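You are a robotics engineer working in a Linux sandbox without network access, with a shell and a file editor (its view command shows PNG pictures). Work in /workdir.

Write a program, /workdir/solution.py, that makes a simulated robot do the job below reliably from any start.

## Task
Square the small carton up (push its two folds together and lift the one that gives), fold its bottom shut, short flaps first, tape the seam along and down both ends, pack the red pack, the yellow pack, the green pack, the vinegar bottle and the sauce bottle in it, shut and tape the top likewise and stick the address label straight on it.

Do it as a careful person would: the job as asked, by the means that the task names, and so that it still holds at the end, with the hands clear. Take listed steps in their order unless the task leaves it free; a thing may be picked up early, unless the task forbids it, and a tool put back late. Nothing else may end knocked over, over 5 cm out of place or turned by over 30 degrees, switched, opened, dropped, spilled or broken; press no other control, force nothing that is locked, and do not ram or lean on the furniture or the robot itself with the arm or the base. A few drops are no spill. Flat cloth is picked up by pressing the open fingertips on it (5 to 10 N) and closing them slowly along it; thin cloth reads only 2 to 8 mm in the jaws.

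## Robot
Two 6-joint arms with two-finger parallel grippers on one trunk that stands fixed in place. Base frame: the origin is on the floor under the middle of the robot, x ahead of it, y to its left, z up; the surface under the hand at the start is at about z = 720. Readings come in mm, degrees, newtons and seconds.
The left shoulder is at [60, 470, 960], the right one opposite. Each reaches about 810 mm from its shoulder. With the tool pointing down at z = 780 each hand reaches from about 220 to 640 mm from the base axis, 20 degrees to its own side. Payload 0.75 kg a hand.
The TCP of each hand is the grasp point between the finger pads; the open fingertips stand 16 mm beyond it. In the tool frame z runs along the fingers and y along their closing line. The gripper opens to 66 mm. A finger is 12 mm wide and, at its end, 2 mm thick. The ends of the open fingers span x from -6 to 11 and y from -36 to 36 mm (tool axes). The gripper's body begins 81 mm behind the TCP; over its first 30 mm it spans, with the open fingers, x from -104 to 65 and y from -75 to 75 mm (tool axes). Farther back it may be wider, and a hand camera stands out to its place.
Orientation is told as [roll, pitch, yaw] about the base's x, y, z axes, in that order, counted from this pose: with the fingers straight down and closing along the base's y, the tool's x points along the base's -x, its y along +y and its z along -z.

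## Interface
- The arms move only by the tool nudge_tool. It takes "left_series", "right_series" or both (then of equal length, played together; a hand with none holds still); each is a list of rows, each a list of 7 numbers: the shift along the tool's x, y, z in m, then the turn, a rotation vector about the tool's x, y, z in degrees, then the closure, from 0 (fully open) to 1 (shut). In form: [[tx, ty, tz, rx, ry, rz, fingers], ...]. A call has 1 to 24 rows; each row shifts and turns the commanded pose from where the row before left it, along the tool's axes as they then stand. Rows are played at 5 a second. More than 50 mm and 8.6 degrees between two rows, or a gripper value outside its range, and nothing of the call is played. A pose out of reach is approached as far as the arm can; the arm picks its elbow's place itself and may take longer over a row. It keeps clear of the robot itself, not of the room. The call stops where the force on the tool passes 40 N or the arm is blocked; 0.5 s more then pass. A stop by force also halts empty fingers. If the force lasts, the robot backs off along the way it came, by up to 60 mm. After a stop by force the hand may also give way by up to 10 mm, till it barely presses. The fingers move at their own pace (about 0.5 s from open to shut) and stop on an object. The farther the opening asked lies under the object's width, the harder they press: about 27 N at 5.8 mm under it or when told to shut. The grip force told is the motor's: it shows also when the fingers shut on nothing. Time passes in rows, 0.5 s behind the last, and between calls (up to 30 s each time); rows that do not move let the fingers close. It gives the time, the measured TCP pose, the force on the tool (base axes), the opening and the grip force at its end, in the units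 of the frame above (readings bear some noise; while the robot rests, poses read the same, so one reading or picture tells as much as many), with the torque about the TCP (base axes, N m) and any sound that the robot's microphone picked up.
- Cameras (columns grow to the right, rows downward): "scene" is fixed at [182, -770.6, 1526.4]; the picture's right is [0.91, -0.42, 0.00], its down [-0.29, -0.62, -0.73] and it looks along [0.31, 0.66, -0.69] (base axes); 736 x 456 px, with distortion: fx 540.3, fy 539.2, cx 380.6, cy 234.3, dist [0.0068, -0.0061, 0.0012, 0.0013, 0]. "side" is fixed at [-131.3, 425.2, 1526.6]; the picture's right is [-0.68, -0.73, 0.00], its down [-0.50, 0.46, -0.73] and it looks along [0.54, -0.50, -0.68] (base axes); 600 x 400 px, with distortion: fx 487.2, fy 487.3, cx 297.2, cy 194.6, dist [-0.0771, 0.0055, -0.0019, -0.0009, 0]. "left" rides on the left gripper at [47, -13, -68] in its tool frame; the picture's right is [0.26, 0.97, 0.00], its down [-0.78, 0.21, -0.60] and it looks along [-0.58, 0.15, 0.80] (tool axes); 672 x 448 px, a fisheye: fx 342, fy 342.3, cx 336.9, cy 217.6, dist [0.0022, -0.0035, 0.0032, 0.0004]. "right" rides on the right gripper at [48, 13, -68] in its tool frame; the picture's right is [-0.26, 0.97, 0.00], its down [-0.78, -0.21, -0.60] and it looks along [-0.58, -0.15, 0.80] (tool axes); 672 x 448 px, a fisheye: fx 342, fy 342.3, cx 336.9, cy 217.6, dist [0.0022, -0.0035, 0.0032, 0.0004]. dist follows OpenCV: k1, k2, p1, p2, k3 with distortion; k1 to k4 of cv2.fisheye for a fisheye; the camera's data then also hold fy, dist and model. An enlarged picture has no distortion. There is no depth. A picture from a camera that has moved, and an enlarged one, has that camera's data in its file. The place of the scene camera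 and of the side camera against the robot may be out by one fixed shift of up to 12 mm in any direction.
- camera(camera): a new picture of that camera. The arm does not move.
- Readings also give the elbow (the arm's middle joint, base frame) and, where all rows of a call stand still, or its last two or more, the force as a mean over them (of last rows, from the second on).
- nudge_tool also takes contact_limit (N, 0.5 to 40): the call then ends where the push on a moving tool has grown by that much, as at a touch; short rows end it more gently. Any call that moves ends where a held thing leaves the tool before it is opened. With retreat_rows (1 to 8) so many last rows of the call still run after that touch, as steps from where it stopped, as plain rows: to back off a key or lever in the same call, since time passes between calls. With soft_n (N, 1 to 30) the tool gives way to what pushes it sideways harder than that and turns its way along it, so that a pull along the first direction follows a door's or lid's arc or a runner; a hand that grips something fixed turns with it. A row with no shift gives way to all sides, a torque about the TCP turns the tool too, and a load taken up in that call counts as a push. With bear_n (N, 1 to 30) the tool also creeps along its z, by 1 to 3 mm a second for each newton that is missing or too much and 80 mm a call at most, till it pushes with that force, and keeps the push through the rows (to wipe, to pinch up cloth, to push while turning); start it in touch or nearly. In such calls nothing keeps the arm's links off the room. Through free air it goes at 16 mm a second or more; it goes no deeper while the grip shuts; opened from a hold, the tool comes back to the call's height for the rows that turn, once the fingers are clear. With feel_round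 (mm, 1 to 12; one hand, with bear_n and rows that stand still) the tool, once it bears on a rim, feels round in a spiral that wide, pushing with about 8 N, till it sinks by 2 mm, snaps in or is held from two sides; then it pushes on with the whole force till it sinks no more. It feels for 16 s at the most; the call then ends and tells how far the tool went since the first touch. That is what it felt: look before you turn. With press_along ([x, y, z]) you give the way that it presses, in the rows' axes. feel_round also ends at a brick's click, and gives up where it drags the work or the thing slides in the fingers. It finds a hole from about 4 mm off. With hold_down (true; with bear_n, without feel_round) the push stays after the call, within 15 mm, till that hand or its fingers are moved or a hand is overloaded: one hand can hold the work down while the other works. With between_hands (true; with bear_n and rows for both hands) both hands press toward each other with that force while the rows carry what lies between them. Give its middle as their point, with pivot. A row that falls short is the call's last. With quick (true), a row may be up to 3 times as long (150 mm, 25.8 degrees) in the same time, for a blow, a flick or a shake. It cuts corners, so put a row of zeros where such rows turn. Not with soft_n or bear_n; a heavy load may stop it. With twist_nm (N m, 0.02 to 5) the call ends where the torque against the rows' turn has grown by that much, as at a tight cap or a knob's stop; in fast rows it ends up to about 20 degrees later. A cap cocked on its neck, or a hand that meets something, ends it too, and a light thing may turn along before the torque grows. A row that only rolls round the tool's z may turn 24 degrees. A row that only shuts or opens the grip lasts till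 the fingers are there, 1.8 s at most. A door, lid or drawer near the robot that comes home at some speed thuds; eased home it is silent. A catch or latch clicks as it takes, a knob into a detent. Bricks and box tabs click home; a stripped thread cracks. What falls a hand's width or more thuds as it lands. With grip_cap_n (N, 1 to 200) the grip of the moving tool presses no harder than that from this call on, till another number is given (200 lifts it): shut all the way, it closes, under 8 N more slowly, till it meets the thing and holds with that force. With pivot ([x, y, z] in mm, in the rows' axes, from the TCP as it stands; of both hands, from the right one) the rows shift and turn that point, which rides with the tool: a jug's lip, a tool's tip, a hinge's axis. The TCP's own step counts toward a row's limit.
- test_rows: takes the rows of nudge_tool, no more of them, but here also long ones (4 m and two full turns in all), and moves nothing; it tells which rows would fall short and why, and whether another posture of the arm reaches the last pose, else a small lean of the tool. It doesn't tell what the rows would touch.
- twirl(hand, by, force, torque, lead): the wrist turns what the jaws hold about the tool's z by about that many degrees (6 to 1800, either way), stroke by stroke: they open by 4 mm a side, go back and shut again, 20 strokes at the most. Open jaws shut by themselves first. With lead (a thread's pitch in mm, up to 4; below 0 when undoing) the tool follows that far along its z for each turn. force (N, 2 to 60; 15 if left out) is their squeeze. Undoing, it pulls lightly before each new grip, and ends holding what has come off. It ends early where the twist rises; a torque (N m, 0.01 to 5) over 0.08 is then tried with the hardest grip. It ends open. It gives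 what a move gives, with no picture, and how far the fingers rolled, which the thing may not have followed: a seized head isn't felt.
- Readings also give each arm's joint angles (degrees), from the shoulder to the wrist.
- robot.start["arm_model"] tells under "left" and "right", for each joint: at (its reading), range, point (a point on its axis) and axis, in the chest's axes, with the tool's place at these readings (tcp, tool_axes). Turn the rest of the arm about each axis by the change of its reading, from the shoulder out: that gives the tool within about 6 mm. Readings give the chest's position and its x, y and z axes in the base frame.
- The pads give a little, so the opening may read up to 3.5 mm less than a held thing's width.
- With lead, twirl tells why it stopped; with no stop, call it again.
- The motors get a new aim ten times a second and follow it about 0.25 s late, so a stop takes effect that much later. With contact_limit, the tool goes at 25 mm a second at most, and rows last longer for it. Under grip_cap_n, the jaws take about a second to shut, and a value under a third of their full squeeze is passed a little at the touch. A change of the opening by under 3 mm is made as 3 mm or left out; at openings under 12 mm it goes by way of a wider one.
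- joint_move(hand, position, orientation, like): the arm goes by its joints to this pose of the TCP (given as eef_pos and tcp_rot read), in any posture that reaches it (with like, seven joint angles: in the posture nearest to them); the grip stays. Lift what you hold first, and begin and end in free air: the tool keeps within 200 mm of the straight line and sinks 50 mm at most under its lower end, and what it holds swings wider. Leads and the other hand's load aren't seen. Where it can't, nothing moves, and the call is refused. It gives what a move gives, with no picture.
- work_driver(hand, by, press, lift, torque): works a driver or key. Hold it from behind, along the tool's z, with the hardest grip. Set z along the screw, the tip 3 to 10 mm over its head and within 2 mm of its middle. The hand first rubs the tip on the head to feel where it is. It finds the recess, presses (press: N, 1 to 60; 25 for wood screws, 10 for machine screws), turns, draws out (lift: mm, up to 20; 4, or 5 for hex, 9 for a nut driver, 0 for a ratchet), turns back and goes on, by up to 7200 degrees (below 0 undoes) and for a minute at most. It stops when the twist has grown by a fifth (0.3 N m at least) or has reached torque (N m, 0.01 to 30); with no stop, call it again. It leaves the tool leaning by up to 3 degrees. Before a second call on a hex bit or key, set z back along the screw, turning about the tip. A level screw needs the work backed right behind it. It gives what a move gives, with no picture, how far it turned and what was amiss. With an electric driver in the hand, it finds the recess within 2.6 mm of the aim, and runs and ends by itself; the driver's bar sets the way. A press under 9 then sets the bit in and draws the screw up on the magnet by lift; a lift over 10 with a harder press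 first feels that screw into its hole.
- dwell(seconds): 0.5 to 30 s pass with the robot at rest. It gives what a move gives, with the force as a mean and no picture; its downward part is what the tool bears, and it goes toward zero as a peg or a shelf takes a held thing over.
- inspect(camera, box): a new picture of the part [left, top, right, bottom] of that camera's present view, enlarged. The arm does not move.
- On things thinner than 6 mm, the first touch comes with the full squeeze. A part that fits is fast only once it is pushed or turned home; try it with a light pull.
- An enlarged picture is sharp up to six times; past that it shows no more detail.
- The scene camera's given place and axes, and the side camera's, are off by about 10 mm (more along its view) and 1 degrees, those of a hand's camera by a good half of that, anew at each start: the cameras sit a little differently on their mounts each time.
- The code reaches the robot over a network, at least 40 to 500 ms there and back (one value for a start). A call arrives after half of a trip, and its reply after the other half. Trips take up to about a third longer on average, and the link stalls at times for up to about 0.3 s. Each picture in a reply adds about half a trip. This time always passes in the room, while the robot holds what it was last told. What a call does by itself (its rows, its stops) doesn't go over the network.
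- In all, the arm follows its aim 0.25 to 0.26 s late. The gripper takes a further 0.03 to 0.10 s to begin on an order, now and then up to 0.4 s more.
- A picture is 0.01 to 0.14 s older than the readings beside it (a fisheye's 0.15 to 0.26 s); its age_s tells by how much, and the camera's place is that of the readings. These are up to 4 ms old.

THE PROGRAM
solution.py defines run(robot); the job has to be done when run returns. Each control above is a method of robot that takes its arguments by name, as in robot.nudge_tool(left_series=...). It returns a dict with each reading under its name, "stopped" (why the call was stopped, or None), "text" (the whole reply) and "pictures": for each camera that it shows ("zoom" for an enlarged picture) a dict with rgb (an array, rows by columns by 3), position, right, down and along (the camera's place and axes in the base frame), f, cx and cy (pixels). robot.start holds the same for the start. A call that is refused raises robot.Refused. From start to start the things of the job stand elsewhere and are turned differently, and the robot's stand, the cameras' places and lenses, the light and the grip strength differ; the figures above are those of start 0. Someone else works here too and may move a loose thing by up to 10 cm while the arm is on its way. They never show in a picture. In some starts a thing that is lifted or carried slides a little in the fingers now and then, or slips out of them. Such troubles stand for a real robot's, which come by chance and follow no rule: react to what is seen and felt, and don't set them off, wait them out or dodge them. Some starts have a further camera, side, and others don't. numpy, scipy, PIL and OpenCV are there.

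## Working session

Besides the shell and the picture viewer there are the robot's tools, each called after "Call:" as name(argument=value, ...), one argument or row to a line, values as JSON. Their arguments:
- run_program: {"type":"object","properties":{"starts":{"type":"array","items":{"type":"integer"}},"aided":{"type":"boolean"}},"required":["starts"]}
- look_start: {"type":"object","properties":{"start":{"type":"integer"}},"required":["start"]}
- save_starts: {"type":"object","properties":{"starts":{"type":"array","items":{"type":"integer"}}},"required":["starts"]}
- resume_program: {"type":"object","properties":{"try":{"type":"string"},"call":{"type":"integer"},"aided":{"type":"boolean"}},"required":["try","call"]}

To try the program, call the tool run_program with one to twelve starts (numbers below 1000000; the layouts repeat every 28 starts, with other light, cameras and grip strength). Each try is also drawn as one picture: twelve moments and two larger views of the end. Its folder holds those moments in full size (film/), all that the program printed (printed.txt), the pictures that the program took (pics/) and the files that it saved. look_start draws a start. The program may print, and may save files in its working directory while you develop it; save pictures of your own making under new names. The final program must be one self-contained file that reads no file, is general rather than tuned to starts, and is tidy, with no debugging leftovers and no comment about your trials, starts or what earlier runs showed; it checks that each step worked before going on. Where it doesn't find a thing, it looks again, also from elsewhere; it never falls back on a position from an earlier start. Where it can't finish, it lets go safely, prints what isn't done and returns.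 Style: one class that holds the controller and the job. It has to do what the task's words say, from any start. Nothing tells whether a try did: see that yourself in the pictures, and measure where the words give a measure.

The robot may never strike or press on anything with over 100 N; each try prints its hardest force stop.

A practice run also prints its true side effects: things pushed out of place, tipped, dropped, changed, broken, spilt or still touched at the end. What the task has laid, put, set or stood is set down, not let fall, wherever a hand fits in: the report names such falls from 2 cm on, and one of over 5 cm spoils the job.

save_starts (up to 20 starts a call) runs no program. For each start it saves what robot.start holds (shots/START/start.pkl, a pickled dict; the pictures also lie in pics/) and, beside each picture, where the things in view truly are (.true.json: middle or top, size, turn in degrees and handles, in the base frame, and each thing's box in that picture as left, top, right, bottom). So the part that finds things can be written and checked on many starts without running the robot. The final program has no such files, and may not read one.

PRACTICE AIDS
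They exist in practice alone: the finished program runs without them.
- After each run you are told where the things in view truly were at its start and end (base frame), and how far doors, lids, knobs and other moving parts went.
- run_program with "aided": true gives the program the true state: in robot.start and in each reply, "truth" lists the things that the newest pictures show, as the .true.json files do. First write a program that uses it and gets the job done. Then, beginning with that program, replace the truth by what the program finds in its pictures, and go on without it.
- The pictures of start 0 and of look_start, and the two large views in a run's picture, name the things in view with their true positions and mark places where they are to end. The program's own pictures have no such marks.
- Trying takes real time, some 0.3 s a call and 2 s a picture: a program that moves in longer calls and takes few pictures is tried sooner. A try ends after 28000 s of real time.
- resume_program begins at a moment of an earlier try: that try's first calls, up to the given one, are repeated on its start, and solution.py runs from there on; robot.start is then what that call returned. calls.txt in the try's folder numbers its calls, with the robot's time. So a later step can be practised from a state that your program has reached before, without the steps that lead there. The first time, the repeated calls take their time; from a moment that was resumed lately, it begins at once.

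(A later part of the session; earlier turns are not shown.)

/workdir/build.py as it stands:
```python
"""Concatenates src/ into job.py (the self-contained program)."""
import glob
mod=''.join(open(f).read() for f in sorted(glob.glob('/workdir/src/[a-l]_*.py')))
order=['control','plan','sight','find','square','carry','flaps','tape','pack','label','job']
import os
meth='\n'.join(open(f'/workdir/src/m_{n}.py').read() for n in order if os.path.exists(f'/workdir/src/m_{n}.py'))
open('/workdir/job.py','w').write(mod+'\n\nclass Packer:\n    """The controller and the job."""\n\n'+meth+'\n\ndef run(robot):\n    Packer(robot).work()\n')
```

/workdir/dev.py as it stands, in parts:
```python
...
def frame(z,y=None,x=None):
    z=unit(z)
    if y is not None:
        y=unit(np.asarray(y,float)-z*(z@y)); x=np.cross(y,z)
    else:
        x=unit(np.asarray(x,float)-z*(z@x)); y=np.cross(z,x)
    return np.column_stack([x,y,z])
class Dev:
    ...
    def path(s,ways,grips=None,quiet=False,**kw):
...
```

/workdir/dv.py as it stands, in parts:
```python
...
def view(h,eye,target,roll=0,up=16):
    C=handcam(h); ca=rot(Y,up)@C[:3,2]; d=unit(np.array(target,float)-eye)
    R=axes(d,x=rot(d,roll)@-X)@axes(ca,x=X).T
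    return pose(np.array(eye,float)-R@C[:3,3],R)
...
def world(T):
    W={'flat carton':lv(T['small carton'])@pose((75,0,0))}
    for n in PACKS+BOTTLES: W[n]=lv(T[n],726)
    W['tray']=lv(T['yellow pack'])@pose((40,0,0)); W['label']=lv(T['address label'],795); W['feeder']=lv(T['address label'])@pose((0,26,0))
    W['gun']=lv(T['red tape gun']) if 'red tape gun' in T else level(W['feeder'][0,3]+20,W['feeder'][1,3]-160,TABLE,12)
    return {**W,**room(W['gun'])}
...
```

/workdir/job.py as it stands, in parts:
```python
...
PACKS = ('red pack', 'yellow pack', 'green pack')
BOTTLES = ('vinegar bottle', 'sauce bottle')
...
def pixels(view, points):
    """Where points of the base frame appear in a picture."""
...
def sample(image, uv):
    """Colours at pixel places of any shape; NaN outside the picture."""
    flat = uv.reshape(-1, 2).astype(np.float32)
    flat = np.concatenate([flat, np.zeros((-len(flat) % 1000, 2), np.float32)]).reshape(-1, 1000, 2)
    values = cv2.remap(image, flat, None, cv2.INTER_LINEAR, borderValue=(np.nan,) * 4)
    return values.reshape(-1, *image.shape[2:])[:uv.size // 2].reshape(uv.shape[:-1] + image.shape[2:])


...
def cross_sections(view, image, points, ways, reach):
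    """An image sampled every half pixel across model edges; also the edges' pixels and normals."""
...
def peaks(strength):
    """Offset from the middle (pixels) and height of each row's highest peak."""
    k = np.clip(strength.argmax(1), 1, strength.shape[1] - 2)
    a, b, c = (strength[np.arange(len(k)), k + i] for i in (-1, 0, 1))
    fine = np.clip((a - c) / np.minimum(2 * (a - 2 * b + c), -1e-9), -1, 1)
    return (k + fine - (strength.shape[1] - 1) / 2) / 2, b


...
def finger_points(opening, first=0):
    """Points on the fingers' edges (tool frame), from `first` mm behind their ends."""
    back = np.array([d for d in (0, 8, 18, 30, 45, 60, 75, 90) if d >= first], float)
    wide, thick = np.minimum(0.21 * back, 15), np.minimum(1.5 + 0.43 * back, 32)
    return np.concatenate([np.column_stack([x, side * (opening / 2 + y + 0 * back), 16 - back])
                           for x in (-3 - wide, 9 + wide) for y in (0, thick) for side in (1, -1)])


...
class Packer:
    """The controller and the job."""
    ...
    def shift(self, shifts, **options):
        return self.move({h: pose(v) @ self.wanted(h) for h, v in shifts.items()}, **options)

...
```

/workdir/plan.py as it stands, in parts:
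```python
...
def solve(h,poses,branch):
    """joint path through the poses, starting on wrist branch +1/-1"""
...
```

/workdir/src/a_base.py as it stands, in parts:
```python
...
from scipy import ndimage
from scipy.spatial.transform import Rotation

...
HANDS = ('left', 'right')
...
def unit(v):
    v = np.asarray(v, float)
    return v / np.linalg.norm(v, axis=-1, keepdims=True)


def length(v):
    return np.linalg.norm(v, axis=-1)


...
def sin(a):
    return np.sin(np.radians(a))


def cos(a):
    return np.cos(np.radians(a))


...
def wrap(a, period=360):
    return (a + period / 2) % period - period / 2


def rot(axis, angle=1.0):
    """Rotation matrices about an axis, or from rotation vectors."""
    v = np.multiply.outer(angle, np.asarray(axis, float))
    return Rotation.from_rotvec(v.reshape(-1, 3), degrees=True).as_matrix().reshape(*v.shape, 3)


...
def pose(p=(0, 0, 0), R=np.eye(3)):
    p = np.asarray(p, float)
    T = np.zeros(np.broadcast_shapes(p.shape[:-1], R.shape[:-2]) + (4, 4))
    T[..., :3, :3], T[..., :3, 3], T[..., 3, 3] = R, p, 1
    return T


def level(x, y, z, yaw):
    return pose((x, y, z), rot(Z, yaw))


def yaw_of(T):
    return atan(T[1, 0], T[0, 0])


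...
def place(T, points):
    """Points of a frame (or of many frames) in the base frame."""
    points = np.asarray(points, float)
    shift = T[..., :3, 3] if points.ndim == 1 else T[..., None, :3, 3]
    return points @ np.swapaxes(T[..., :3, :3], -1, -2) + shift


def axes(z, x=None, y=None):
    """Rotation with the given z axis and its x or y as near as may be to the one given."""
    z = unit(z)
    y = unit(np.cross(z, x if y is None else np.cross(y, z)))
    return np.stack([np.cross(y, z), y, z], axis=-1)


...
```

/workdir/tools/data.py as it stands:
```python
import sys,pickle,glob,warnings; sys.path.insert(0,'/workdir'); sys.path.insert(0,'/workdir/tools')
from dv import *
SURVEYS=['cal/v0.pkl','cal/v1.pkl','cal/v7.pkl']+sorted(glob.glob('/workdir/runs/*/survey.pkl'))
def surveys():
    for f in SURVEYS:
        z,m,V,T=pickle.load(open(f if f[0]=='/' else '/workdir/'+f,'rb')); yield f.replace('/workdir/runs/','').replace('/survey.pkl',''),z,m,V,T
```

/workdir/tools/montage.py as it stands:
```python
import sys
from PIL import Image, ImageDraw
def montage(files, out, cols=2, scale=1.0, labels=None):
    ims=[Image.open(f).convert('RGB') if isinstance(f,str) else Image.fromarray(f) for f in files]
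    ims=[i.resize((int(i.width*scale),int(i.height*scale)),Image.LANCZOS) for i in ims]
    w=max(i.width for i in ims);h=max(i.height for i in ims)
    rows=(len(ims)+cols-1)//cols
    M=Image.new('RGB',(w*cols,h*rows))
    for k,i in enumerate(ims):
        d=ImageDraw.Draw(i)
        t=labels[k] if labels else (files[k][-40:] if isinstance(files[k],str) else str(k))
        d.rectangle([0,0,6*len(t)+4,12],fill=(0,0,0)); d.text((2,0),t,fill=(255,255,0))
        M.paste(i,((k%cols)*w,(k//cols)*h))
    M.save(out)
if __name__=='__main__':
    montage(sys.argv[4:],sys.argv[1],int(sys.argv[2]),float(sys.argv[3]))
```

View /workdir/view/m.png

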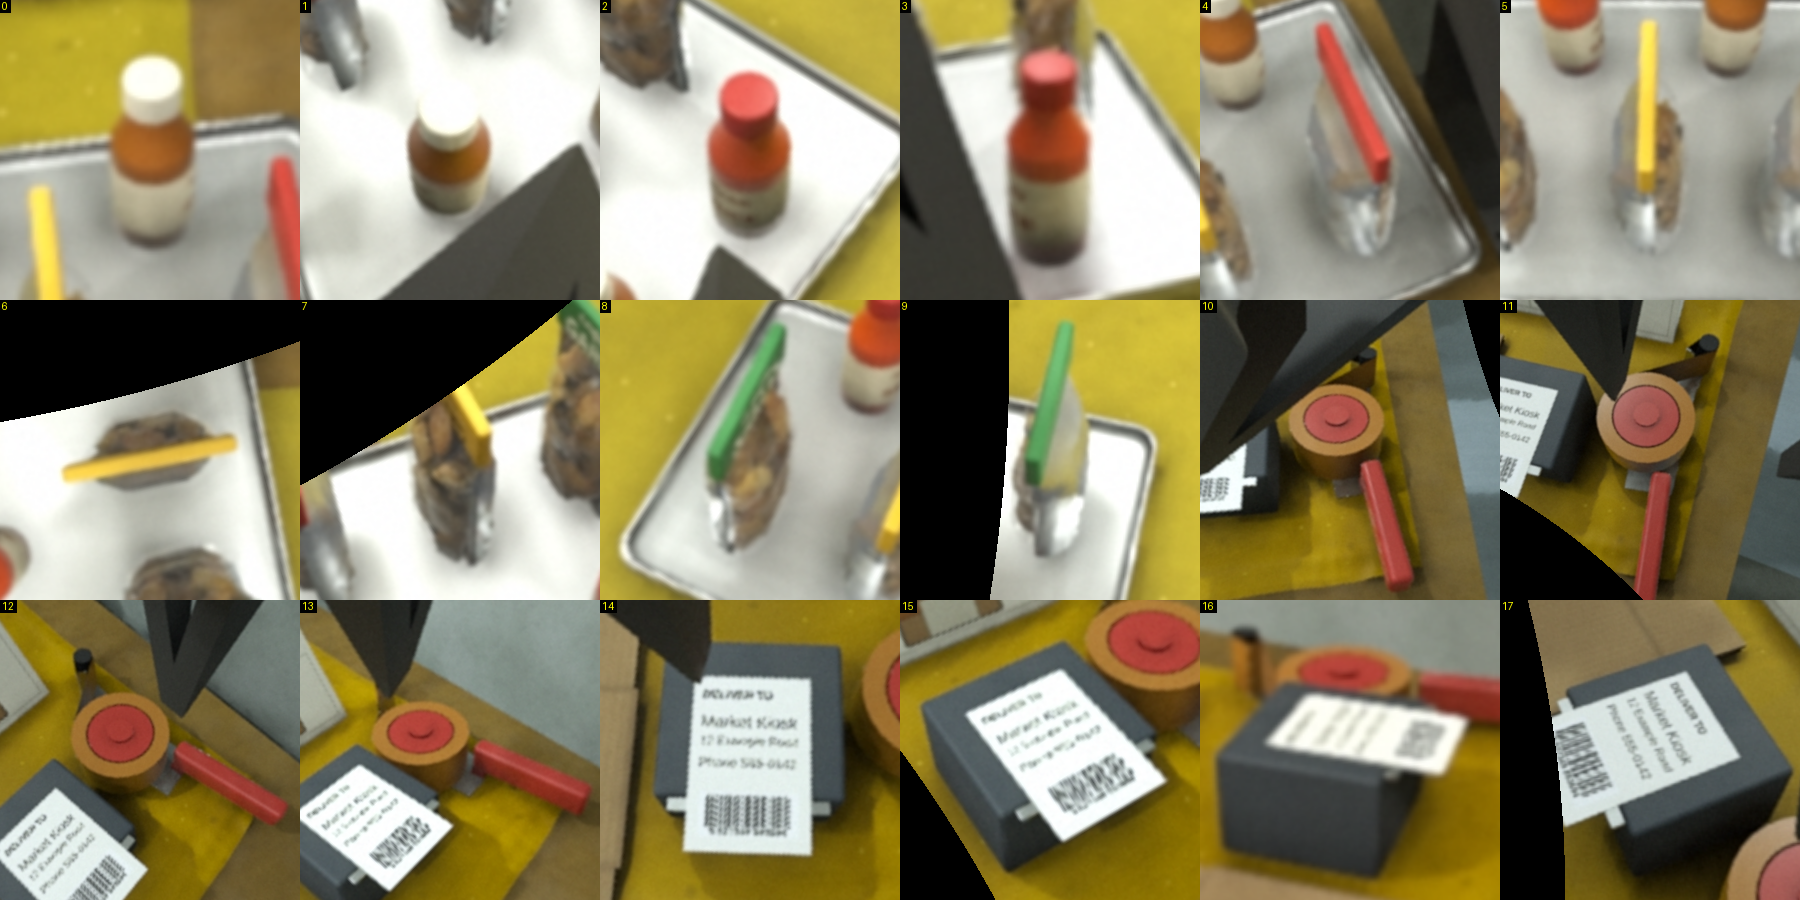

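```bash
cd /workdir; sed -i 's/^from scipy.spatial.transform import Rotation/from scipy.spatial import ConvexHull\nfrom scipy.spatial.transform import Rotation/' src/a_base.py
cat > src/e_models.py <<'E'


def cuboid(x, y, z):
    return np.array(list(itertools.product(x, y, z)), float)


def turned(x, y, *rings):
    """Corners of a round body with rings (radius, height) about an upright axis."""
    return np.array([(x + r * cos(a), y + r * sin(a), z) for r, z in rings for a in range(0, 360, 20)])


# Middle and spread of each colour, as log(red / green), log(green / blue) and log brightness.
COLOURS = {'card': ((0.19, 0.34, 4.9), (0.10, 0.13, 0.7)), 'red': ((0.82, 0.12, 4.7), (0.25, 0.16, 0.7)),
           'yellow': ((0.16, 1.15, 5.2), (0.12, 0.45, 0.45)), 'green': ((-0.5, 0.45, 4.6), (0.2, 0.2, 0.7)),
           'white': ((0, 0.02, 5.5), (0.08, 0.1, 0.5)), 'grey': ((0, 0.02, 5.1), (0.07, 0.1, 0.5)),
           'dark': ((-0.1, -0.05, 4.1), (0.12, 0.16, 0.5)), 'tape': ((0.42, 0.8, 4.7), (0.13, 0.3, 0.7)),
           'vinegar': ((0.6, 0.85, 4.3), (0.16, 0.3, 0.6)), 'sauce': ((1.0, 0.65, 4.3), (0.2, 0.3, 0.6))}
# What each thing looks like: convex parts, each a colour and its corners in the thing's frame.
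MODELS = {**{name: [(name.split()[0], cuboid((-36, 36), (-3.2, 3.2), (96, 112)))] for name in PACKS},
          **{name: [(cap, turned(0, 0, (10.5, 78), (10.5, 92))),
                    (name.split()[0], turned(0, 0, (17, 47), (17, 62), (10, 74)))]
             for name, cap in zip(BOTTLES, ('white', 'red'))},
          'tray': [('grey', cuboid((-100, 100), (-125, 125), (5, 13)))],
          'card': [('grey', cuboid((0, 70), (-215, 215), (0, 2)))],
          'flat carton': [('card', cuboid((-185, 185), (-143, 143), (1, 9)))],
          'label': [('white', cuboid((-38, 38), (-57, 57), (-0.3, 0.3))),
                    ('dark', cuboid((-60, 60), (-33, 85), (-75, -2)))],
          'gun': [('red', cuboid((-153, -22), (-26, -4), (14, 44))), ('red', turned(40, 7.5, (37, 53), (37, 55))),
                  ('tape', turned(40, 7.5, (55, 5), (55, 53)))]}


def box_model(shear, flaps):
    """Walls and flaps of the box. `flaps` holds the folding angles at the top and at the bottom, short flaps first."""
    corners = np.array([(-110, 75, 0), (110, 75, 0), (110, -75, 0), (-110, -75, 0)], float)
    corners[:, :2] += np.outer([-1, -1, 1, 1], [75 * sin(shear), 75 - 75 * cos(shear)])
    parts = []
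    for k, (a, b) in enumerate(corners[[(3, 0), (1, 2), (0, 1), (2, 3)], :]):
        wall, half, hinge = pose((a + b) / 2, axes(Z, x=b - a)), length(b - a) / 2, 64 if k < 2 else 68
        parts.append(place(wall, cuboid((-half, half), (-1.5, 1.5), (-hinge, hinge))))
        for up, angles in zip((1, -1), flaps):
            flap = wall @ pose(up * hinge * Z, rot(X, up * angles[k]))
            parts.append(place(flap, cuboid((4 - half, half - 4), (-1.5, 1.5), (0, 75 * up))))
    return [('card', part) for part in parts]


def likeness(rgb, colour):
    """How well colours match a named one, from 0 to 1."""
    logs, (middle, spread) = np.log(rgb + np.float32(10)), np.array(COLOURS[colour], np.float32)
    shade = np.stack([logs[..., 0] - logs[..., 1], logs[..., 1] - logs[..., 2], logs.mean(-1)], axis=-1)
    return np.exp(-0.5 * (((shade - middle) / spread) ** 2).sum(-1))


def past_fingers(view):
    """A hand's picture with NaN where its own fingers are."""
    mask, points = np.zeros(view['rgb'].shape[:2], np.uint8), finger_points(view['opening'])
    for finger in np.split(points[np.argsort(points[:, 1])], 2):
        cv2.fillConvexPoly(mask, cv2.convexHull(pixels(view, place(view['tool'], finger)).astype(np.int32)), 1)
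    return np.where(cv2.dilate(mask, np.ones((11, 11), np.uint8))[..., None], np.nan, view['rgb']).astype(np.float32)


def seen_at(views, points):
    """The colour at which each picture shows points; NaN where it doesn't, or only from very low down."""
    colours = np.array([sample(view['image'], pixels(view, points)) for view in views])
    colours[np.array([unit(view['pose'][:3, 3] - points)[..., 2] < 0.45 for view in views])] = np.nan
    return colours


def vote(values):
    """Mean over the pictures that show a place; it counts for less where few do."""
    return np.nansum(values, axis=0) / (np.sum(~np.isnan(values), axis=0) + 0.3)


def candidates(views, model, height, middle, reach, yaws, count=4):
    """Level poses within a reach (x, y) of a place where a model's tops have their colours and their rims do not."""
    corners = np.concatenate([part for _, part in model])
    radius = length(corners[:, :2]).max()
    step = np.clip(radius / 40, 2, 4)
    rim, n = int(3 + radius / step / 8), int(radius / step * 1.13 + 5)
    x, y = (c + step * np.arange(-n - r // step, n + r // step + 1) for c, r in zip(middle, reach))
    scores = np.zeros((len(yaws), len(x), len(y)), np.float32)
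    for colour, part in model:
        top = part[:, 2].max() - min(np.ptp(part[:, 2]) / 2, 3 if len(part) < 40 else 99)
        points = np.stack(np.meshgrid(x, y, [height + top], indexing='ij'), axis=-1)[:, :, 0]
        match = vote(likeness(seen_at(views, points), colour)).astype(np.float32)
        for score, yaw in zip(scores, yaws):
            inside = np.zeros((2 * n + 1, 2 * n + 1), np.uint8)
            foot = (part @ rot(Z, yaw).T)[:, 1::-1] / step + n
            cv2.fillConvexPoly(inside, cv2.convexHull(foot.round().astype(np.int32)), 1)
            around = ndimage.binary_dilation(inside, iterations=rim) - inside.astype(float)
            score += cv2.filter2D(match, -1, inside / inside.sum() - around / around.sum())
    best, found = scores.max(0)[n:-n, n:-n], []
    for _ in range(count):
        i, j = np.unravel_index(best.argmax(), best.shape)
        found.append(level(x[i + n], y[j + n], height, yaws[scores[:, i + n, j + n].argmax()]))
        best[np.hypot(*np.ogrid[-i:best.shape[0] - i, -j:best.shape[1] - j]) * step < 20] = -1
    return found


def outline(parts, eye):
    """Points in sight on the outlines of convex parts: for each its part, two corners and its share of the second."""
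    hulls, rows, first = [ConvexHull(part) for part in parts], [], 0
    corners = np.concatenate(parts)
    spacing = np.clip(np.ptp(corners, axis=0).max() / 30, 3, 10)
    for k, hull in enumerate(hulls):
        facing = hull.equations @ [*eye, 1] > 0
        for face, opposite in zip(*np.nonzero(facing[:, None] & ~facing[hull.neighbors])):
            a, b = first + np.delete(hull.simplices[face], opposite)
            n = round(length(corners[a] - corners[b]) / spacing + 0.2)
            rows += [(k, a, b, (i + 0.5) / n) for i in range(n)]
        first += len(hull.points)
    rows = np.array(rows).reshape(-1, 4)
    (part, a, b), share = rows[:, :3].T.astype(int), rows[:, 3:]
    rays = corners[a] + share * (corners[b] - corners[a]) - eye
    clear = np.ones(len(rays), bool)
    for hull in hulls:
        rate = rays @ hull.equations[:, :3].T + 1e-9
        cut = -(hull.equations @ [*eye, 1] + 0.5) / rate
        entry, leave = np.where(rate < 0, cut, 0).max(1), np.where(rate > 0, cut, 9).min(1)
        clear &= (entry > leave) | (entry > 1 - 3 / length(rays))
    return part[clear], a[clear], b[clear], share[clear]


def edge_evidence(view, model, changes, reach):
    """For points on a model's outline in a picture: how much each place across it looks like that outline, how far
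    each of the changes to the corners moves it (pixels), and the pixels to the mm."""
    parts, eye = [part for _, part in model], view['pose'][:3, 3]
    part, a, b, share = outline(parts, eye)
    corners = np.concatenate(parts)
    points = corners[a] + share * (corners[b] - corners[a])
    rgb, uv, normal = cross_sections(view, view['image'], points, unit(corners[b] - corners[a]), reach)
    flip = ((pixels(view, np.array([p.mean(0) for p in parts]))[part] - uv) * normal).sum(1) > 0
    rgb[flip], normal[flip] = rgb[flip, ::-1], -normal[flip]
    match = np.zeros(rgb.shape[:2])
    for k, (colour, _) in enumerate(model):
        match[part == k] = likeness(rgb[part == k], colour)
    slope = length(ndimage.gaussian_filter1d(rgb, 1.4, axis=1, order=1))
    inside, outside = (ndimage.shift(match, (0, k), order=0, mode='nearest') for k in (4, -4))
    evidence = np.nan_to_num(slope / (slope + 5) * (0.15 + 0.85 * inside) * (1 - 0.4 * outside))
    moved = points + changes[:, a] + share * (changes[:, b] - changes[:, a])
    effect = ((pixels(view, moved) - uv) * normal).sum(-1).T
    shown = ~np.isnan(slope[:, slope.shape[1] // 2])
    return evidence[shown], effect[shown], view['focal'][0] / length(points - eye)[shown]


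def fit_outline(views, shape, spread):
    """Fits a model, shape(numbers), to pictures. The numbers lie about zero with the given spreads.

    Returns them, how well the outline then stands out on average (0 to about 0.7), and how many points of it are seen.
    """
    def corners(numbers):
        return np.concatenate([part for _, part in shape(numbers)])

    spread = np.array(spread, float)
    free = np.flatnonzero(spread)
    steps, state = np.diag(spread)[free], np.zeros(len(free))
    for reach, width in ((40, 0), (16, 3), (10, 2), (8, 1.2), (6, 1), (6, 0.8)):
        now = state @ steps
        changes = np.array([corners(now + step / 20) for step in steps]) - corners(now)
        evidence, effect, scale = (np.concatenate(v) for v in
                                   zip(*[edge_evidence(view, shape(now), changes, reach) for view in views]))
        if len(evidence) < 8:
            return now, 0.0, len(evidence)
        effect, width = 20 * effect, np.maximum(width * scale, 1.5)
        if reach == 40:
            trials = np.random.default_rng(0).normal(size=(4000, len(free))) * np.linspace(0, 1.3, 4000)[:, None] ** 0.3
            spots = np.clip((2 * (trials @ effect.T + reach)).round().astype(int), 0, 4 * reach)
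            broad = ndimage.gaussian_filter1d(ndimage.maximum_filter1d(evidence, 5, axis=1), 2 + 2 * scale.mean(), axis=1)
            state = trials[(broad[np.arange(len(broad)), spots].mean(1) - 0.002 * (trials ** 2).sum(1)).argmax()]
            continue
        across = np.arange(-reach, reach + 0.1, 0.5)
        miss, height = peaks(evidence * np.exp(-0.5 * (across / width[:, None] / 2.5) ** 2))
        step = np.zeros(len(free))
        for _ in range(4):
            weight = height ** 2 / (1 + ((miss - effect @ step) / width * 1.5) ** 2) / scale ** 2
            step = np.linalg.solve(effect.T * weight @ effect + np.eye(len(free)), effect.T @ (weight * miss) - state)
        state = state + step
    return state @ steps, np.mean(height * np.exp(-0.5 * ((miss - effect @ step) / width) ** 2)), len(evidence)
E
cat > src/m_find.py <<'E'
    # ------------------------------------------------------------------ finding things

    def fit(self, name, views, guess, spread=(6, 6, 1.5, 0, 0, 4)):
        """A thing's pose near a guess, with the support that the pictures give it. Spreads are in its own frame."""
        def placed(numbers):
            return guess @ pose(numbers[:3], rot(numbers[3:6]))

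        def shape(numbers):
            return [(colour, place(placed(numbers), part)) for colour, part in MODELS[name]]

        numbers, support, seen = fit_outline(views, shape, spread)
        return placed(numbers), support, seen
E
python3 build.py
cat > tools/draw.py <<'E'
import sys; sys.path.insert(0,'/workdir')
from dv import *
def overlay(v,model,k=2,pad=25,size=None):
    parts=[p for _,p in model]; part,a,b,sh=outline(parts,v['pose'][:3,3]); C=np.concatenate(parts); uv=pixels(v,C[a]+sh*(C[b]-C[a]))
    H,W=v['rgb'].shape[:2]; lo=np.clip(uv.min(0)-pad,0,[W-8,H-8]).astype(int); hi=np.clip(uv.max(0)+pad,lo+8,[W,H]).astype(int)
    if size: k=size/max(hi-lo)
    im=cv2.resize(v['rgb'][lo[1]:hi[1],lo[0]:hi[0]],None,fx=k,fy=k,interpolation=cv2.INTER_CUBIC)
    for p in ((uv-lo+.5)*k-.5): cv2.circle(im,tuple((p*4).round().astype(int).tolist()),4,(0,0,255),-1,cv2.LINE_AA,2)
    return im
def placed(name,T): return [(c,place(T,p)) for c,p in MODELS[name]]
def shown(v,T,name):
    uv=pixels(v,place(T,np.concatenate([p for _,p in MODELS[name]]))); return np.mean(~np.isnan(sample(v['image'],uv)[:,0]))
E
cat > /tmp/v1.py <<'E'
import sys; sys.path.insert(0,'/workdir/tools')
from data import *
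from draw import *
from montage import montage
p=Packer.__new__(Packer); ims=[]
for f,z,m,V,T in surveys():
    if f in('064_start13','063_start13'): continue
    W=world(T)
    for v in V: v['image']=past_fingers(v)
    print(f)
    for n in ('flat carton','gun','label','tray')+PACKS+BOTTLES:
        t0=time.time(); G=W[n]
        yaws=np.arange(0,180,6) if n in PACKS or n=='tray' else [0] if n in BOTTLES else yaw_of(G)+np.arange(-40,41,4)
        C=candidates(V,MODELS[n],G[2,3],(450,250 if n in PACKS+BOTTLES+('tray',) else -250),(260,380),yaws); t1=time.time()
        R=[p.fit(n,V,c,(4,4,2,0,0,3)) for c in C]; t2=time.time()
        k=int(np.argmax([r[1] for r in R])); F=R[k][0]
        hs=[p.fit(n,[v for v in V if v['hand']==h],F,(3,3,3,0,0,2)) for h in HANDS]
        print(f'  {n[:8]:8s} {k} coarse',(C[k]-G)[:2,3].round(),'fit',(F-G)[:3,3],'%.1f'%wrap(yaw_of(F)-yaw_of(G),180),'sup',*['%.2f'%r[1] for r in R],R[k][2],'L',(hs[0][0]-G)[:3,3],'R',(hs[1][0]-G)[:3,3],'%.1f %.1f'%(t1-t0,t2-t1))
        if f=='065_start3':
            for v in sorted(V,key=lambda v:-shown(v,F,n)+length(v['pose'][:3,3]-F[:3,3])/1000)[:2]: ims.append(overlay(v,placed(n,F),size=300,pad=10))
montage(ims,'/workdir/view/m.png',6,1)
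E
python3 /tmp/v1.py
```

```text
cal/v0.pkl
  flat car 0 coarse [ 2. -3.] fit [ 2.7 -3.4 -0.5] 0.7 sup 0.46 0.45 0.45 0.45 1296 L [ 2.7 -4.4 -0.8] R [ 3.4 -2.9 -1.7] 0.9 3.3
  gun      0 coarse [-5. -1.] fit [-0.6 -3.  -4.9] 1.1 sup 0.35 0.27 0.28 0.35 1188 L [  3.7 -14.   -9.7] R [-2.1 -2.3 -3.4] 1.7 3.6
  label    3 coarse [ 11. -20.] fit [ 1.3 -2.5 -2.3] -0.1 sup 0.38 0.25 0.36 0.38 1889 L [  3.9 -11.6  -7.3] R [ 0.9 -2.2 -1.4] 2.1 4.1
  tray     0 coarse [ 5. -1.] fit [ 2.9 -1.5  1.6] -0.1 sup 0.42 0.33 0.34 0.36 748 L [ 2.9 -1.5  1.6] R [-6.1  3.6  6. ] 0.8 2.1
  red pack 0 coarse [ 3. -2.] fit [ 3.  -2.3 -1.5] -0.5 sup 0.44 0.27 0.29 0.19 487 L [ 3.1 -2.5 -1.9] R [ 2.9 -2.7 -0.7] 1.3 1.3
  yellow p 0 coarse [ 4. -1.] fit [ 3.1 -1.8 -1.2] -0.2 sup 0.30 0.22 0.21 0.07 535 L [ 2.9 -1.8 -1.4] R [ 3.  -2.8 -0.2] 1.6 1.6
  green pa 0 coarse [ 2. -1.] fit [ 2.7 -2.1 -1.1] -0.5 sup 0.38 0.26 0.26 0.17 433 L [ 2.7 -2.1 -1.1] R [ 2.  -1.5 -1.6] 1.6 1.3
  vinegar  0 coarse [ 4. -1.] fit [ 3.4 -2.4 -1.1] 11.6 sup 0.29 0.05 0.07 0.12 762 L [ 3.6 -2.4 -1. ] R [ 2.3 -2.2 -1.1] 2.0 2.9
  sauce bo 0 coarse [ 2. -2.] fit [ 2.4 -3.  -1.7] 9.7 sup 0.25 0.09 0.08 0.06 588 L [ 2.8 -3.1 -1.1] R [ 1.6 -3.2 -2.4] 1.4 2.3
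cal/v1.pkl
  flat car 0 coarse [ 1. -2.] fit [ 1.7 -1.4  2. ] 0.7 sup 0.40 0.40 0.40 0.40 1222 L [ 1.8 -1.9  2.1] R [ 1.5 -1.   1.7] 0.8 2.8
  gun      0 coarse [ 2. -0.] fit [ 1.1 -0.  -1.4] 1.7 sup 0.30 0.24 0.14 0.22 1226 L [ 3.  -5.5 -3.8] R [ 2.  -0.4 -2.5] 1.6 3.9
  label    2 coarse [ 14. -18.] fit [ 2.8 -0.4  0.4] 0.0 sup 0.47 0.31 0.47 0.47 2031 L [ 3.7 -4.6 -1.8] R [ 2.9 -0.3  0.4] 2.0 4.3
  tray     2 coarse [ -1. -20.] fit [1.7 0.7 2.1] 0.3 sup 0.39 0.30 0.39 0.38 707 L [1.3 0.5 2. ] R [-0.4  0.6  9.5] 0.6 2.1
  red pack 0 coarse [-1.  2.] fit [ 0.5 -1.1 -2.2] -1.5 sup 0.33 0.30 0.25 0.15 460 L [-1.3 -1.7 -0.8] R [ 2.7  2.  -4.7] 1.7 2.2
  yellow p 0 coarse [1. 2.] fit [ 2.5  3.4 -3.9] -0.2 sup 0.20 0.15 0.15 0.05 562 L [ 3.2  2.5 -4.6] R [-1.  -1.1  1.8] 2.3 2.4
  green pa 0 coarse [0. 1.] fit [ 0.7  0.6 -3.4] 0.1 sup 0.45 0.32 0.27 0.19 476 L [ 1.2 -0.2 -5.1] R [ 0.6  0.9 -2.8] 1.6 2.2
  vinegar  0 coarse [1. 1.] fit [ 0.1 -0.7 -0.1] 69.2 sup 0.21 0.06 0.09 0.07 542 L [ 1.  -0.4 -1. ] R [-2.9 -8.4  7.3] 1.8 2.6
  sauce bo 0 coarse [0. 0.] fit [ 0.5  0.4 -2.1] 70.3 sup 0.24 0.10 0.09 0.06 484 L [ 0.6  0.4 -2.3] R [ 0.1  1.  -2.4] 2.1 2.6
cal/v7.pkl
  flat car 2 coarse [ 10. -13.] fit [-0.4  4.1  1.2] 0.5 sup 0.45 0.43 0.45 0.45 1190 L [-1.1  4.8  2.2] R [-0.8  5.   0.5] 0.8 2.7
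  gun      3 coarse [19. 17.] fit [ 0.4  6.3 -2.5] 2.8 sup 0.34 0.34 0.34 0.34 1066 L [ 3. -1. -6.] R [ 0.4  6.2 -3. ] 1.7 4.0
  label    2 coarse [  5. -13.] fit [ 1.4  5.9 -0.3] 0.7 sup 0.38 0.25 0.39 0.38 1921 L [ 2.5  2.  -2.5] R [ 1.4  5.9 -0.2] 2.2 4.3
  tray     0 coarse [-6.  4.] fit [-4.7  5.8 -3.2] 0.8 sup 0.42 0.42 0.42 0.42 902 L [-4.5  5.8 -2.8] R [-5.1 14.6 -3.3] 0.6 2.3
  red pack 0 coarse [-6.  4.] fit [-5.1  4.8 -3.2] 1.0 sup 0.49 0.34 0.34 0.24 458 L [-5.   4.9 -3.6] R [-5.3  4.9 -3.8] 1.2 1.4
  yellow p 3 coarse [185. 178.] fit [186.7 176.6   2.9] -34.4 sup 0.10 0.11 0.06 0.12 274 L [185.2 175.8   4.8] R [187.8 175.9   2.5] 1.2 2.2
  green pa 0 coarse [-6.  4.] fit [-5.1  6.9 -4.6] -0.5 sup 0.33 0.20 0.19 0.14 466 L [-4.6  7.1 -5.6] R [-6.2  5.4 -1.9] 1.6 1.5
  vinegar  0 coarse [-4.  6.] fit [-3.8  5.  -0.2] 88.7 sup 0.24 0.13 0.08 0.12 625 L [-4.   5.1  0.1] R [-2.   8.5 -3. ] 2.0 2.9
  sauce bo 0 coarse [-6.  6.] fit [-4.8  5.8 -1.9] 89.0 sup 0.26 0.09 0.10 0.09 604 L [-4.7  5.7 -2. ] R [-4.4  7.1 -2.7] 2.3 3.5
063_start2
  flat car 1 coarse [  2. -24.] fit [-1.2 -5.9 -0.4] 0.0 sup 0.42 0.42 0.42 0.41 1029 L [-1.9 -5.6  1.1] R [ 0.2 -4.6 -2.3] 0.6 2.1
  gun      0 coarse [-10.  -6.] fit [-10.   -4.3  -2. ] 1.0 sup 0.35 0.34 0.35 0.25 770 L [ -7.4 -11.2  -4.9] R [-9.6 -4.7 -3. ] 1.3 3.1
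  label    0 coarse [-7. -3.] fit [-6.1 -5.5 -0.6] -1.1 sup 0.44 0.44 0.43 0.44 1112 L [ -2.9 -11.6  -3.9] R [-6.  -5.4 -0.8] 1.6 2.8
  tray     0 coarse [ 4. -1.] fit [ 5.1 -3.1  4.3] -1.0 sup 0.39 0.29 0.35 0.38 667 L [ 5.1 -3.9  4. ] R [6.1 0.1 2.1] 0.5 1.6
  red pack 0 coarse [ 1. -5.] fit [ 5.2 -5.5 -6.4] 2.5 sup 0.32 0.22 0.24 0.14 328 L [ 4.4 -5.5 -4.8] R [ 5.1 -6.1 -7.5] 1.2 1.4
  yellow p 1 coarse [-3. -2.] fit [ 2.9 -4.2 -2.4] -0.3 sup 0.14 0.24 0.11 0.11 370 L [ 3.7 -4.7 -2.7] R [ 2.8 -4.3 -2.1] 1.2 1.5
  green pa 0 coarse [-1. -4.] fit [ 1.3 -4.7 -3.9] 0.2 sup 0.41 0.29 0.27 0.19 458 L [ 1.8 -4.9 -4.3] R [ 1.6 -3.8 -4.3] 1.3 1.2
  vinegar  0 coarse [ 2. -5.] fit [ 3.8 -4.9 -2.1] 30.2 sup 0.22 0.05 0.08 0.16 438 L [ 4.6 -4.6 -2.8] R [ 2.6 -6.8 -0.1] 1.3 2.2
  sauce bo 0 coarse [ 2. -4.] fit [ 3.8 -3.5 -3.1] 30.1 sup 0.27 0.12 0.10 0.11 547 L [ 4.  -3.4 -2.7] R [ 3.5 -3.7 -3.8] 1.9 1.9
064_start8
  flat car 3 coarse [-21.   3.] fit [-1.3  1.7 -0.2] 1.1 sup 0.46 0.45 0.45 0.46 1006 L [-0.6  1.4  0.2] R [-1.1  2.4 -0.9] 1.0 2.4
  gun      0 coarse [-4.  8.] fit [-1.9  2.3 -4. ] 2.3 sup 0.37 0.31 0.36 0.37 851 L [-0.7 -4.7 -6.5] R [-1.2  1.6 -5.9] 1.3 2.8
  label    0 coarse [1. 2.] fit [ 0.2  2.  -2.2] 0.6 sup 0.45 0.29 0.17 0.33 1298 L [ 0.3 -3.8 -5. ] R [ 0.8  2.  -3. ] 1.6 4.2
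  tray     0 coarse [-4.  1.] fit [-4.3  2.3  3.2] 0.3 sup 0.44 0.43 0.37 0.12 543 L [-3.7  1.9  2.1] R [-3.7  2.8  8.1] 0.5 1.5
  red pack 0 coarse [-5.  4.] fit [-4.9  3.  -2.3] -0.4 sup 0.36 0.21 0.23 0.12 411 L [-4.7  2.1 -3.5] R [-3.1 -0.2  0.2] 1.0 1.3
  yellow p 0 coarse [-7.  6.] fit [-2.9  2.5 -1.6] -1.0 sup 0.27 0.06 0.09 0.20 375 L [-2.8  1.3 -3.9] R [-3.6  0.9  0.6] 1.2 1.1
  green pa 0 coarse [-4.  3.] fit [-3.7  3.5 -1.2] -0.3 sup 0.50 0.23 0.36 0.15 177 L [-3.9  3.7 -0.9] R [-3.4  3.2 -0.7] 1.1 1.1
  vinegar  0 coarse [-4.  4.] fit [-4.1  6.3  4.6] 39.1 sup 0.27 0.10 0.11 0.11 242 L [-3.9  5.8  6.5] R [-6.2  4.8  3.4] 1.1 1.8
  sauce bo 0 coarse [-3.  1.] fit [-2.8  1.4  1.1] 39.1 sup 0.32 0.10 0.07 0.06 136 L [-2.8  1.5  1.5] R [-2.8  1.4  1.1] 1.1 1.7
065_start13
  flat car 0 coarse [-5. -1.] fit [-3.9  0.8 -0.4] 0.6 sup 0.46 0.46 0.46 0.46 1065 L [-3.1 -1.3 -2.4] R [-4.5  1.3  0.5] 0.7 2.3
  gun      1 coarse [12.  9.] fit [-2.4  0.6 -5.7] 2.3 sup 0.34 0.34 0.24 0.23 983 L [-1.1 -3.  -7.6] R [-2.2  0.5 -6.1] 1.2 2.7
  label    0 coarse [-2.  2.] fit [-1.7  1.1 -2.9] -0.2 sup 0.42 0.31 0.42 0.24 1766 L [-1.4  1.4 -3.2] R [-1.8  1.1 -2.7] 1.3 2.8
  tray     1 coarse [16. -2.] fit [-8.3  5.1  1.4] 1.6 sup 0.29 0.29 0.17 0.26 445 L [-11.9   5.   -2.8] R [-9.  10.  -0.4] 0.5 1.4
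  red pack 0 coarse [-6.  0.] fit [-4.5 -0.1 -4. ] -0.4 sup 0.47 0.34 0.37 0.22 417 L [-4.7  0.  -4.3] R [-3.9  0.6 -3.5] 0.9 1.1
  yellow p 0 coarse [-5.  2.] fit [-3.4  0.5 -2.1] 0.3 sup 0.38 0.11 0.10 0.09 248 L [-3.5 -0.6 -4.9] R [-3.1  0.9 -2. ] 0.9 1.0
  green pa 0 coarse [-4.  2.] fit [-4.3  2.2  0.7] 0.5 sup 0.45 0.35 0.32 0.29 83 L [-4.3  2.7  1.7] R [-4.3  2.2  0.7] 1.0 1.0
  vinegar  0 coarse [-5.  0.] fit [-5.4  1.  -3. ] 87.6 sup 0.32 0.21 0.14 0.06 331 L [-5.8  1.2 -3.9] R [-4.6  2.9 -2.8] 1.0 1.8
  sauce bo 0 coarse [-5. -1.] fit [-6.1  0.2 -0.1] 86.2 sup 0.34 0.12 0.12 0.11 69 L [-6.2  0.3 -0.4] R [-6.1  0.2 -0.1] 1.1 1.7
065_start3
  flat car 1 coarse [  1. -20.] fit [-1.7 -1.3 -0.9] 0.1 sup 0.40 0.40 0.40 0.40 1122 L [-1.6 -1.7 -0.8] R [-1.6 -0.8 -1.3] 0.6 2.0
  gun      0 coarse [-9.  3.] fit [-5.1 -1.3 -5.8] 0.6 sup 0.31 0.31 0.28 0.22 906 L [-3.3 -7.2 -8.7] R [-4.7 -1.4 -6.1] 1.3 3.7
  label    3 coarse [  7. -17.] fit [-3.4 -0.9 -2.4] -0.8 sup 0.41 0.30 0.41 0.41 1518 L [-3.2  0.1 -2.7] R [-3.5 -0.8 -2.1] 1.3 2.7
  tray     0 coarse [0. 1.] fit [-1.   3.6  2. ] 0.2 sup 0.40 0.39 0.34 0.37 472 L [-0.7  3.   0.8] R [-5.2  4.3  2.2] 0.6 1.6
  red pack 0 coarse [1. 2.] fit [-0.2  2.2 -0.1] -0.8 sup 0.62 0.40 0.45 0.27 73 L [-0.2  2.1 -0.3] R [-0.2  2.2 -0.1] 1.1 1.3
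  yellow p 0 coarse [0. 4.] fit [ 0.3  4.  -0.3] -0.1 sup 0.44 0.30 0.36 0.08 174 L [0.3 3.9 0.1] R [-0.1  4.  -0.3] 1.9 1.4
  green pa 0 coarse [ 0. -1.] fit [ 0.5 -1.1 -4.4] -0.3 sup 0.36 0.27 0.24 0.20 378 L [ 0.3  0.3 -4.9] R [ 0.5 -0.1 -4.7] 1.3 1.4
  vinegar  0 coarse [-1.  2.] fit [-0.6  3.9  3. ] 78.8 sup 0.23 0.11 0.16 0.08 195 L [-0.7  4.   3.6] R [-0.6  3.9  3. ] 1.1 1.8
  sauce bo 0 coarse [-1.  0.] fit [-0.9  0.1 -2.1] 80.0 sup 0.26 0.12 0.11 0.09 446 L [-0.7 -0.2 -3.1] R [-0.6  2.  -2.9] 1.3 1.8
```

View /workdir/view/m.png

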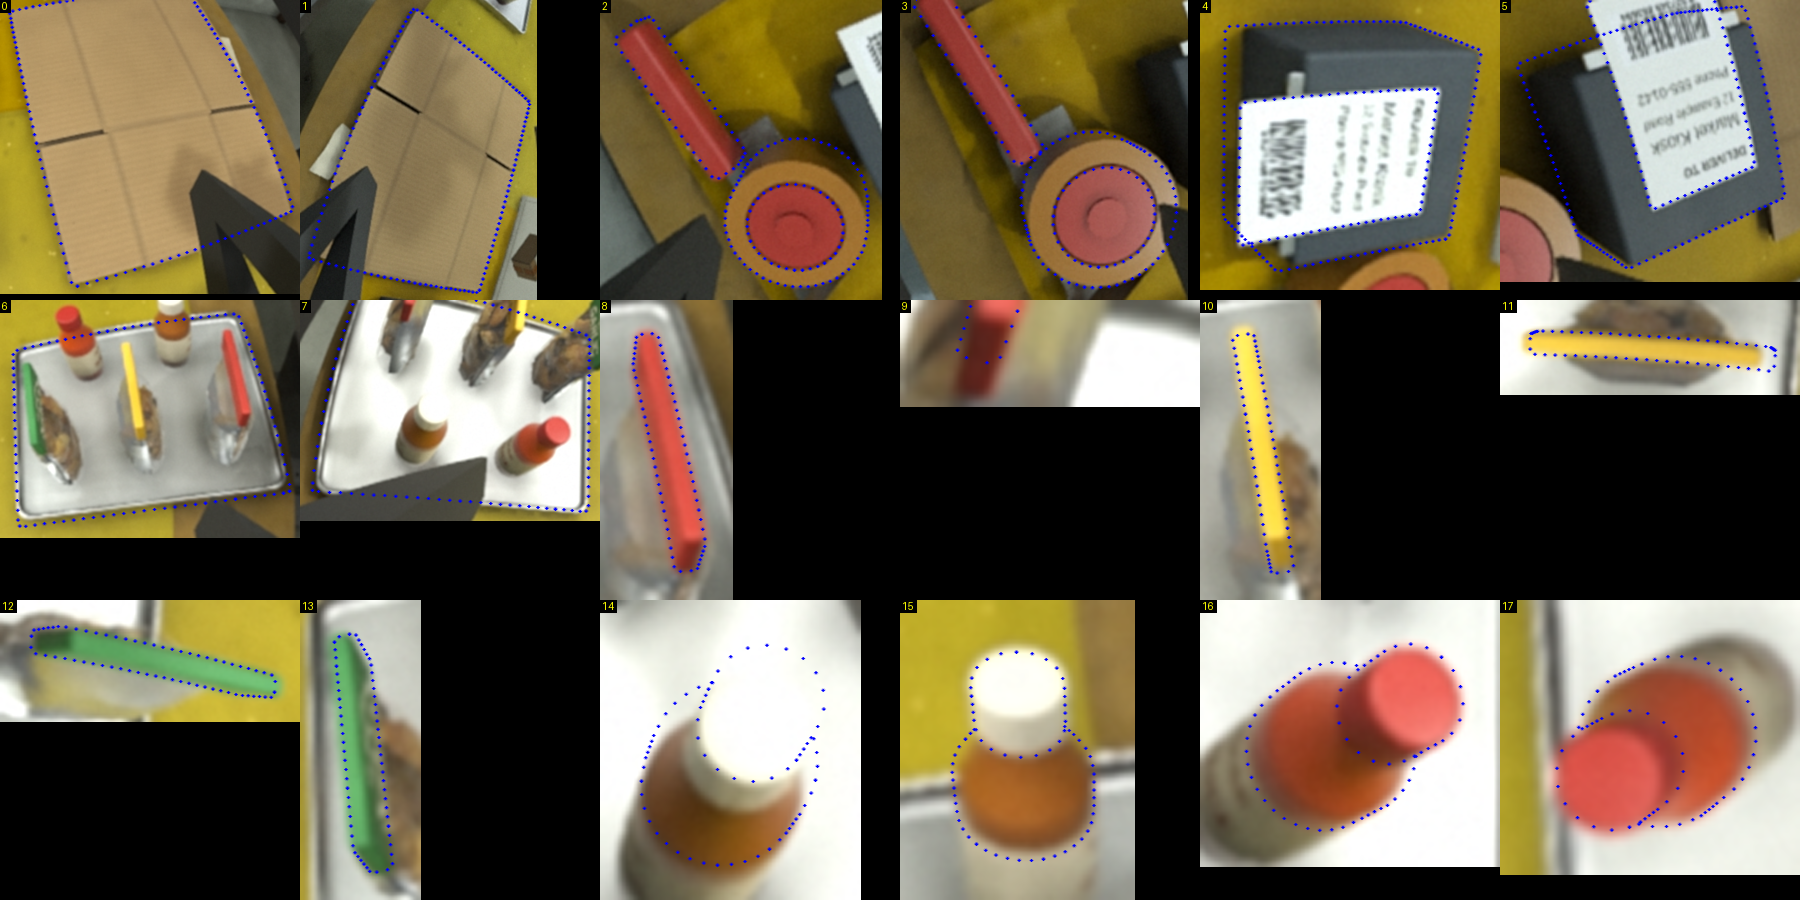

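```bash
cd /workdir; python3 - <<'E'
import re
s=open('src/e_models.py').read()
a=s.index('def fit_outline')
s=s[:a]+'''def best_trial(evidence, effect):
    """The change of the numbers that brings most of an outline onto its evidence, by random search."""
    chance, state, middle = np.random.default_rng(0), np.zeros(effect.shape[1]), evidence.shape[1] // 2
    for size in (1.2, 1.2, 1, 0.7, 0.5, 0.3, 0.2):
        moves = chance.normal(size=(900, len(state))) * (chance.random((900, len(state))) < 3 / len(state))
        trials = np.vstack([state, state + size * moves])
        spots = np.clip((2 * trials @ effect.T + middle + 0.5).astype(int), 0, 2 * middle)
        state = trials[(evidence[np.arange(len(evidence)), spots].mean(1) - 0.002 * (trials ** 2).sum(1)).argmax()]
    return state


def fit_outline(views, shape, spread):
    """Fits a model, shape(numbers), to pictures. The numbers lie about zero with the given spreads.

    Returns them, and how well the outline then stands out (0 to about 0.7).
    """
    def corners(numbers):
        return np.concatenate([part for _, part in shape(numbers)])

    steps = np.diag(spread)[np.flatnonzero(spread)]
    state = np.zeros(len(steps))
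    for reach, width in ((48, 0), (14, 2), (8, 1.2), (6, 1), (6, 1)):
        now = state @ steps
        changes = np.array([corners(now + step / 20) for step in steps]) - corners(now)
        evidence, effect, scale = (np.concatenate(v) for v in
                                   zip(*[edge_evidence(view, shape(now), changes, reach) for view in views]))
        if len(evidence) < 8:
            return now, 0.0
        if not width:
            broad = ndimage.maximum_filter1d(evidence, 3, axis=1)
            state = best_trial(ndimage.gaussian_filter1d(broad, 1 + 2 * scale.mean(), axis=1), 20 * effect)
            continue
        effect, width, step = 20 * effect, np.maximum(width * scale, 1.5), 0 * state
        miss, height = peaks(evidence * np.exp(-0.08 * (np.arange(-reach, reach + 0.1, 0.5) / width[:, None]) ** 2))
        for _ in range(4):
            weight = height ** 2 / (1 + ((miss - effect @ step) / width * 1.5) ** 2) / scale ** 2
            step = np.linalg.solve(effect.T * weight @ effect + np.eye(len(steps)), effect.T @ (weight * miss) - state)
        state = state + step
    return state @ steps, np.sum(height * np.exp(-0.5 * ((miss - effect @ step) / width) ** 2)) / (len(miss) + 15)


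def best_views(views, points, count=5):
    """The pictures that show most of these points from near by."""
    shown = np.mean(~np.isnan(seen_at(views, points)[..., 0]), axis=1)
    worth = shown / [length(view['pose'][:3, 3] - points.mean(0)) for view in views]
    return [views[k] for k in np.argsort(-worth)[:count]]
'''
s=s.replace("'yellow': ((0.16, 1.15, 5.2), (0.12, 0.45, 0.45))","'yellow': ((0.13, 1.0, 5.25), (0.13, 0.45, 0.45))")
open('src/e_models.py','w').write(s)
s=open('src/m_find.py').read()
s=s.replace("""        numbers, support, seen = fit_outline(views, shape, spread)
        return placed(numbers), support, seen""","""        corners = np.concatenate([part for _, part in shape(np.zeros(6))])
        numbers, support = fit_outline(best_views(views, corners), shape, spread)
        return placed(numbers), support""")
open('src/m_find.py','w').write(s)
E
python3 build.py
cat > /tmp/v2.py <<'E'
import sys; sys.path.insert(0,'/workdir/tools')
from data import *
from draw import *
p=Packer.__new__(Packer)
def bottle(n,c): return lambda d:[(c,turned(0,0,(10.5+d[0],78+d[1]),(10.5+d[0],92))),(n,turned(0,0,(17+d[2],47+d[3]),(17+d[2],62+d[4]),(10,74+d[1])))]
def pack(c): return lambda d:[(c,cuboid((-36-d[0],36+d[0]),(-3.2-d[1],3.2+d[1]),(96+d[2],112)))]
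M={'flat carton':(lambda d:[('card',cuboid((-185-d[0],185+d[0]),(-143-d[1],143+d[1]),(1+d[2],9)))],[2,2,3]),
 'tray':(lambda d:[('grey',cuboid((-100-d[0],100+d[0]),(-125-d[1],125+d[1]),(5+d[2],13)))],[2,2,3]),
 'label':(lambda d:[('white',cuboid((-38-d[0],38+d[0]),(-57-d[1],57+d[1]),(-.3,.3))),('dark',np.r_[cuboid((-60-d[2],60+d[2]),(-20+d[3],85+d[4]),(-75+d[5],-2+d[6]))])],[1,1,2,6,3,2,2]),
 'gun':(lambda d:[('red',cuboid((-153+d[0],-22+d[1]),(-26+d[2],-4+d[3]),(14+d[4],44))),('red',turned(40,7.5,(37+d[5],51+d[6]),(37+d[5],53+d[6]))),('tape',turned(40,7.5,(55+d[7],5+d[8]),(55+d[7],51+d[6])))],[3,3,2,2,3,1,3,1,3]),
 'red pack':(pack('red'),[1,1,3]),'green pack':(pack('green'),[1,1,3]),'yellow pack':(pack('yellow'),[1,1,3]),
 'vinegar bottle':(bottle('vinegar','white'),[1,2,1,3,3]),'sauce bottle':(bottle('sauce','red'),[1,2,1,3,3])}
R={n:[] for n in M}
for f,z,m,V,T in surveys():
    if f in('064_start13','063_start13'): continue
    W=world(T)
    for v in V: v['image']=past_fingers(v)
    for n,(f_,sp) in M.items():
        F,s=p.fit(n,V,W[n],(5,5,3,0,0,2))
        sh=lambda x:[(c,place(F@pose(x[:3],rot(Z,x[3])),q)) for c,q in f_(x[4:])]
        x,s=fit_outline(best_views(V,np.concatenate([q for _,q in sh(np.zeros(20))]),7),sh,[2,2,3,1]+sp)
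        R[n].append(np.r_[(F-W[n])[2,3]+x[2],x[4:],s*100])
for n in R: print(n,np.median(R[n],0),'sd',np.std(R[n],0))
E
python3 /tmp/v2.py
```

```text
flat carton [ 2.  -2.2  0.7  4.3 47. ] sd [1.2 0.5 0.2 2.1 2.9]
tray [ 0.1 -0.3 -0.1  5.9 51.7] sd [1.7 1.1 0.8 1.7 4.7]
label [-1.1  0.3  0.3 -1.3 -3.  -2.   1.6 -0.2 50.3] sd [1.2 0.1 0.1 0.2 0.3 0.3 0.6 0.2 4.1]
gun [-2.6  4.8  0.8 -1.7 -3.4  2.4 -1.2  1.7 -0.6  0.8 37.9] sd [1.4 0.5 0.5 0.6 0.8 0.7 0.7 0.7 0.1 0.7 1.8]
red pack [-1.9 -1.1 -0.5 -4.  47.5] sd [1.1 0.4 0.4 3.7 6.5]
green pack [-2.8 -1.1 -0.5 -2.6 44.5] sd [2.5 0.4 0.4 4.5 2.2]
yellow pack [ 0.1 -0.6 -0.6 11.7 50. ] sd [2.4 0.3 0.6 4.7 5.8]
vinegar bottle [-0.5 -0.5  0.6 -1.4  0.8 -2.5 28.4] sd [1.8 0.4 1.7 0.3 0.5 1.3 3.4]
sauce bottle [-2.  -0.1 -0.7 -1.6  1.7 -4.  30.6] sd [1.  0.3 0.7 0.5 0.8 1.4 2.9]
```

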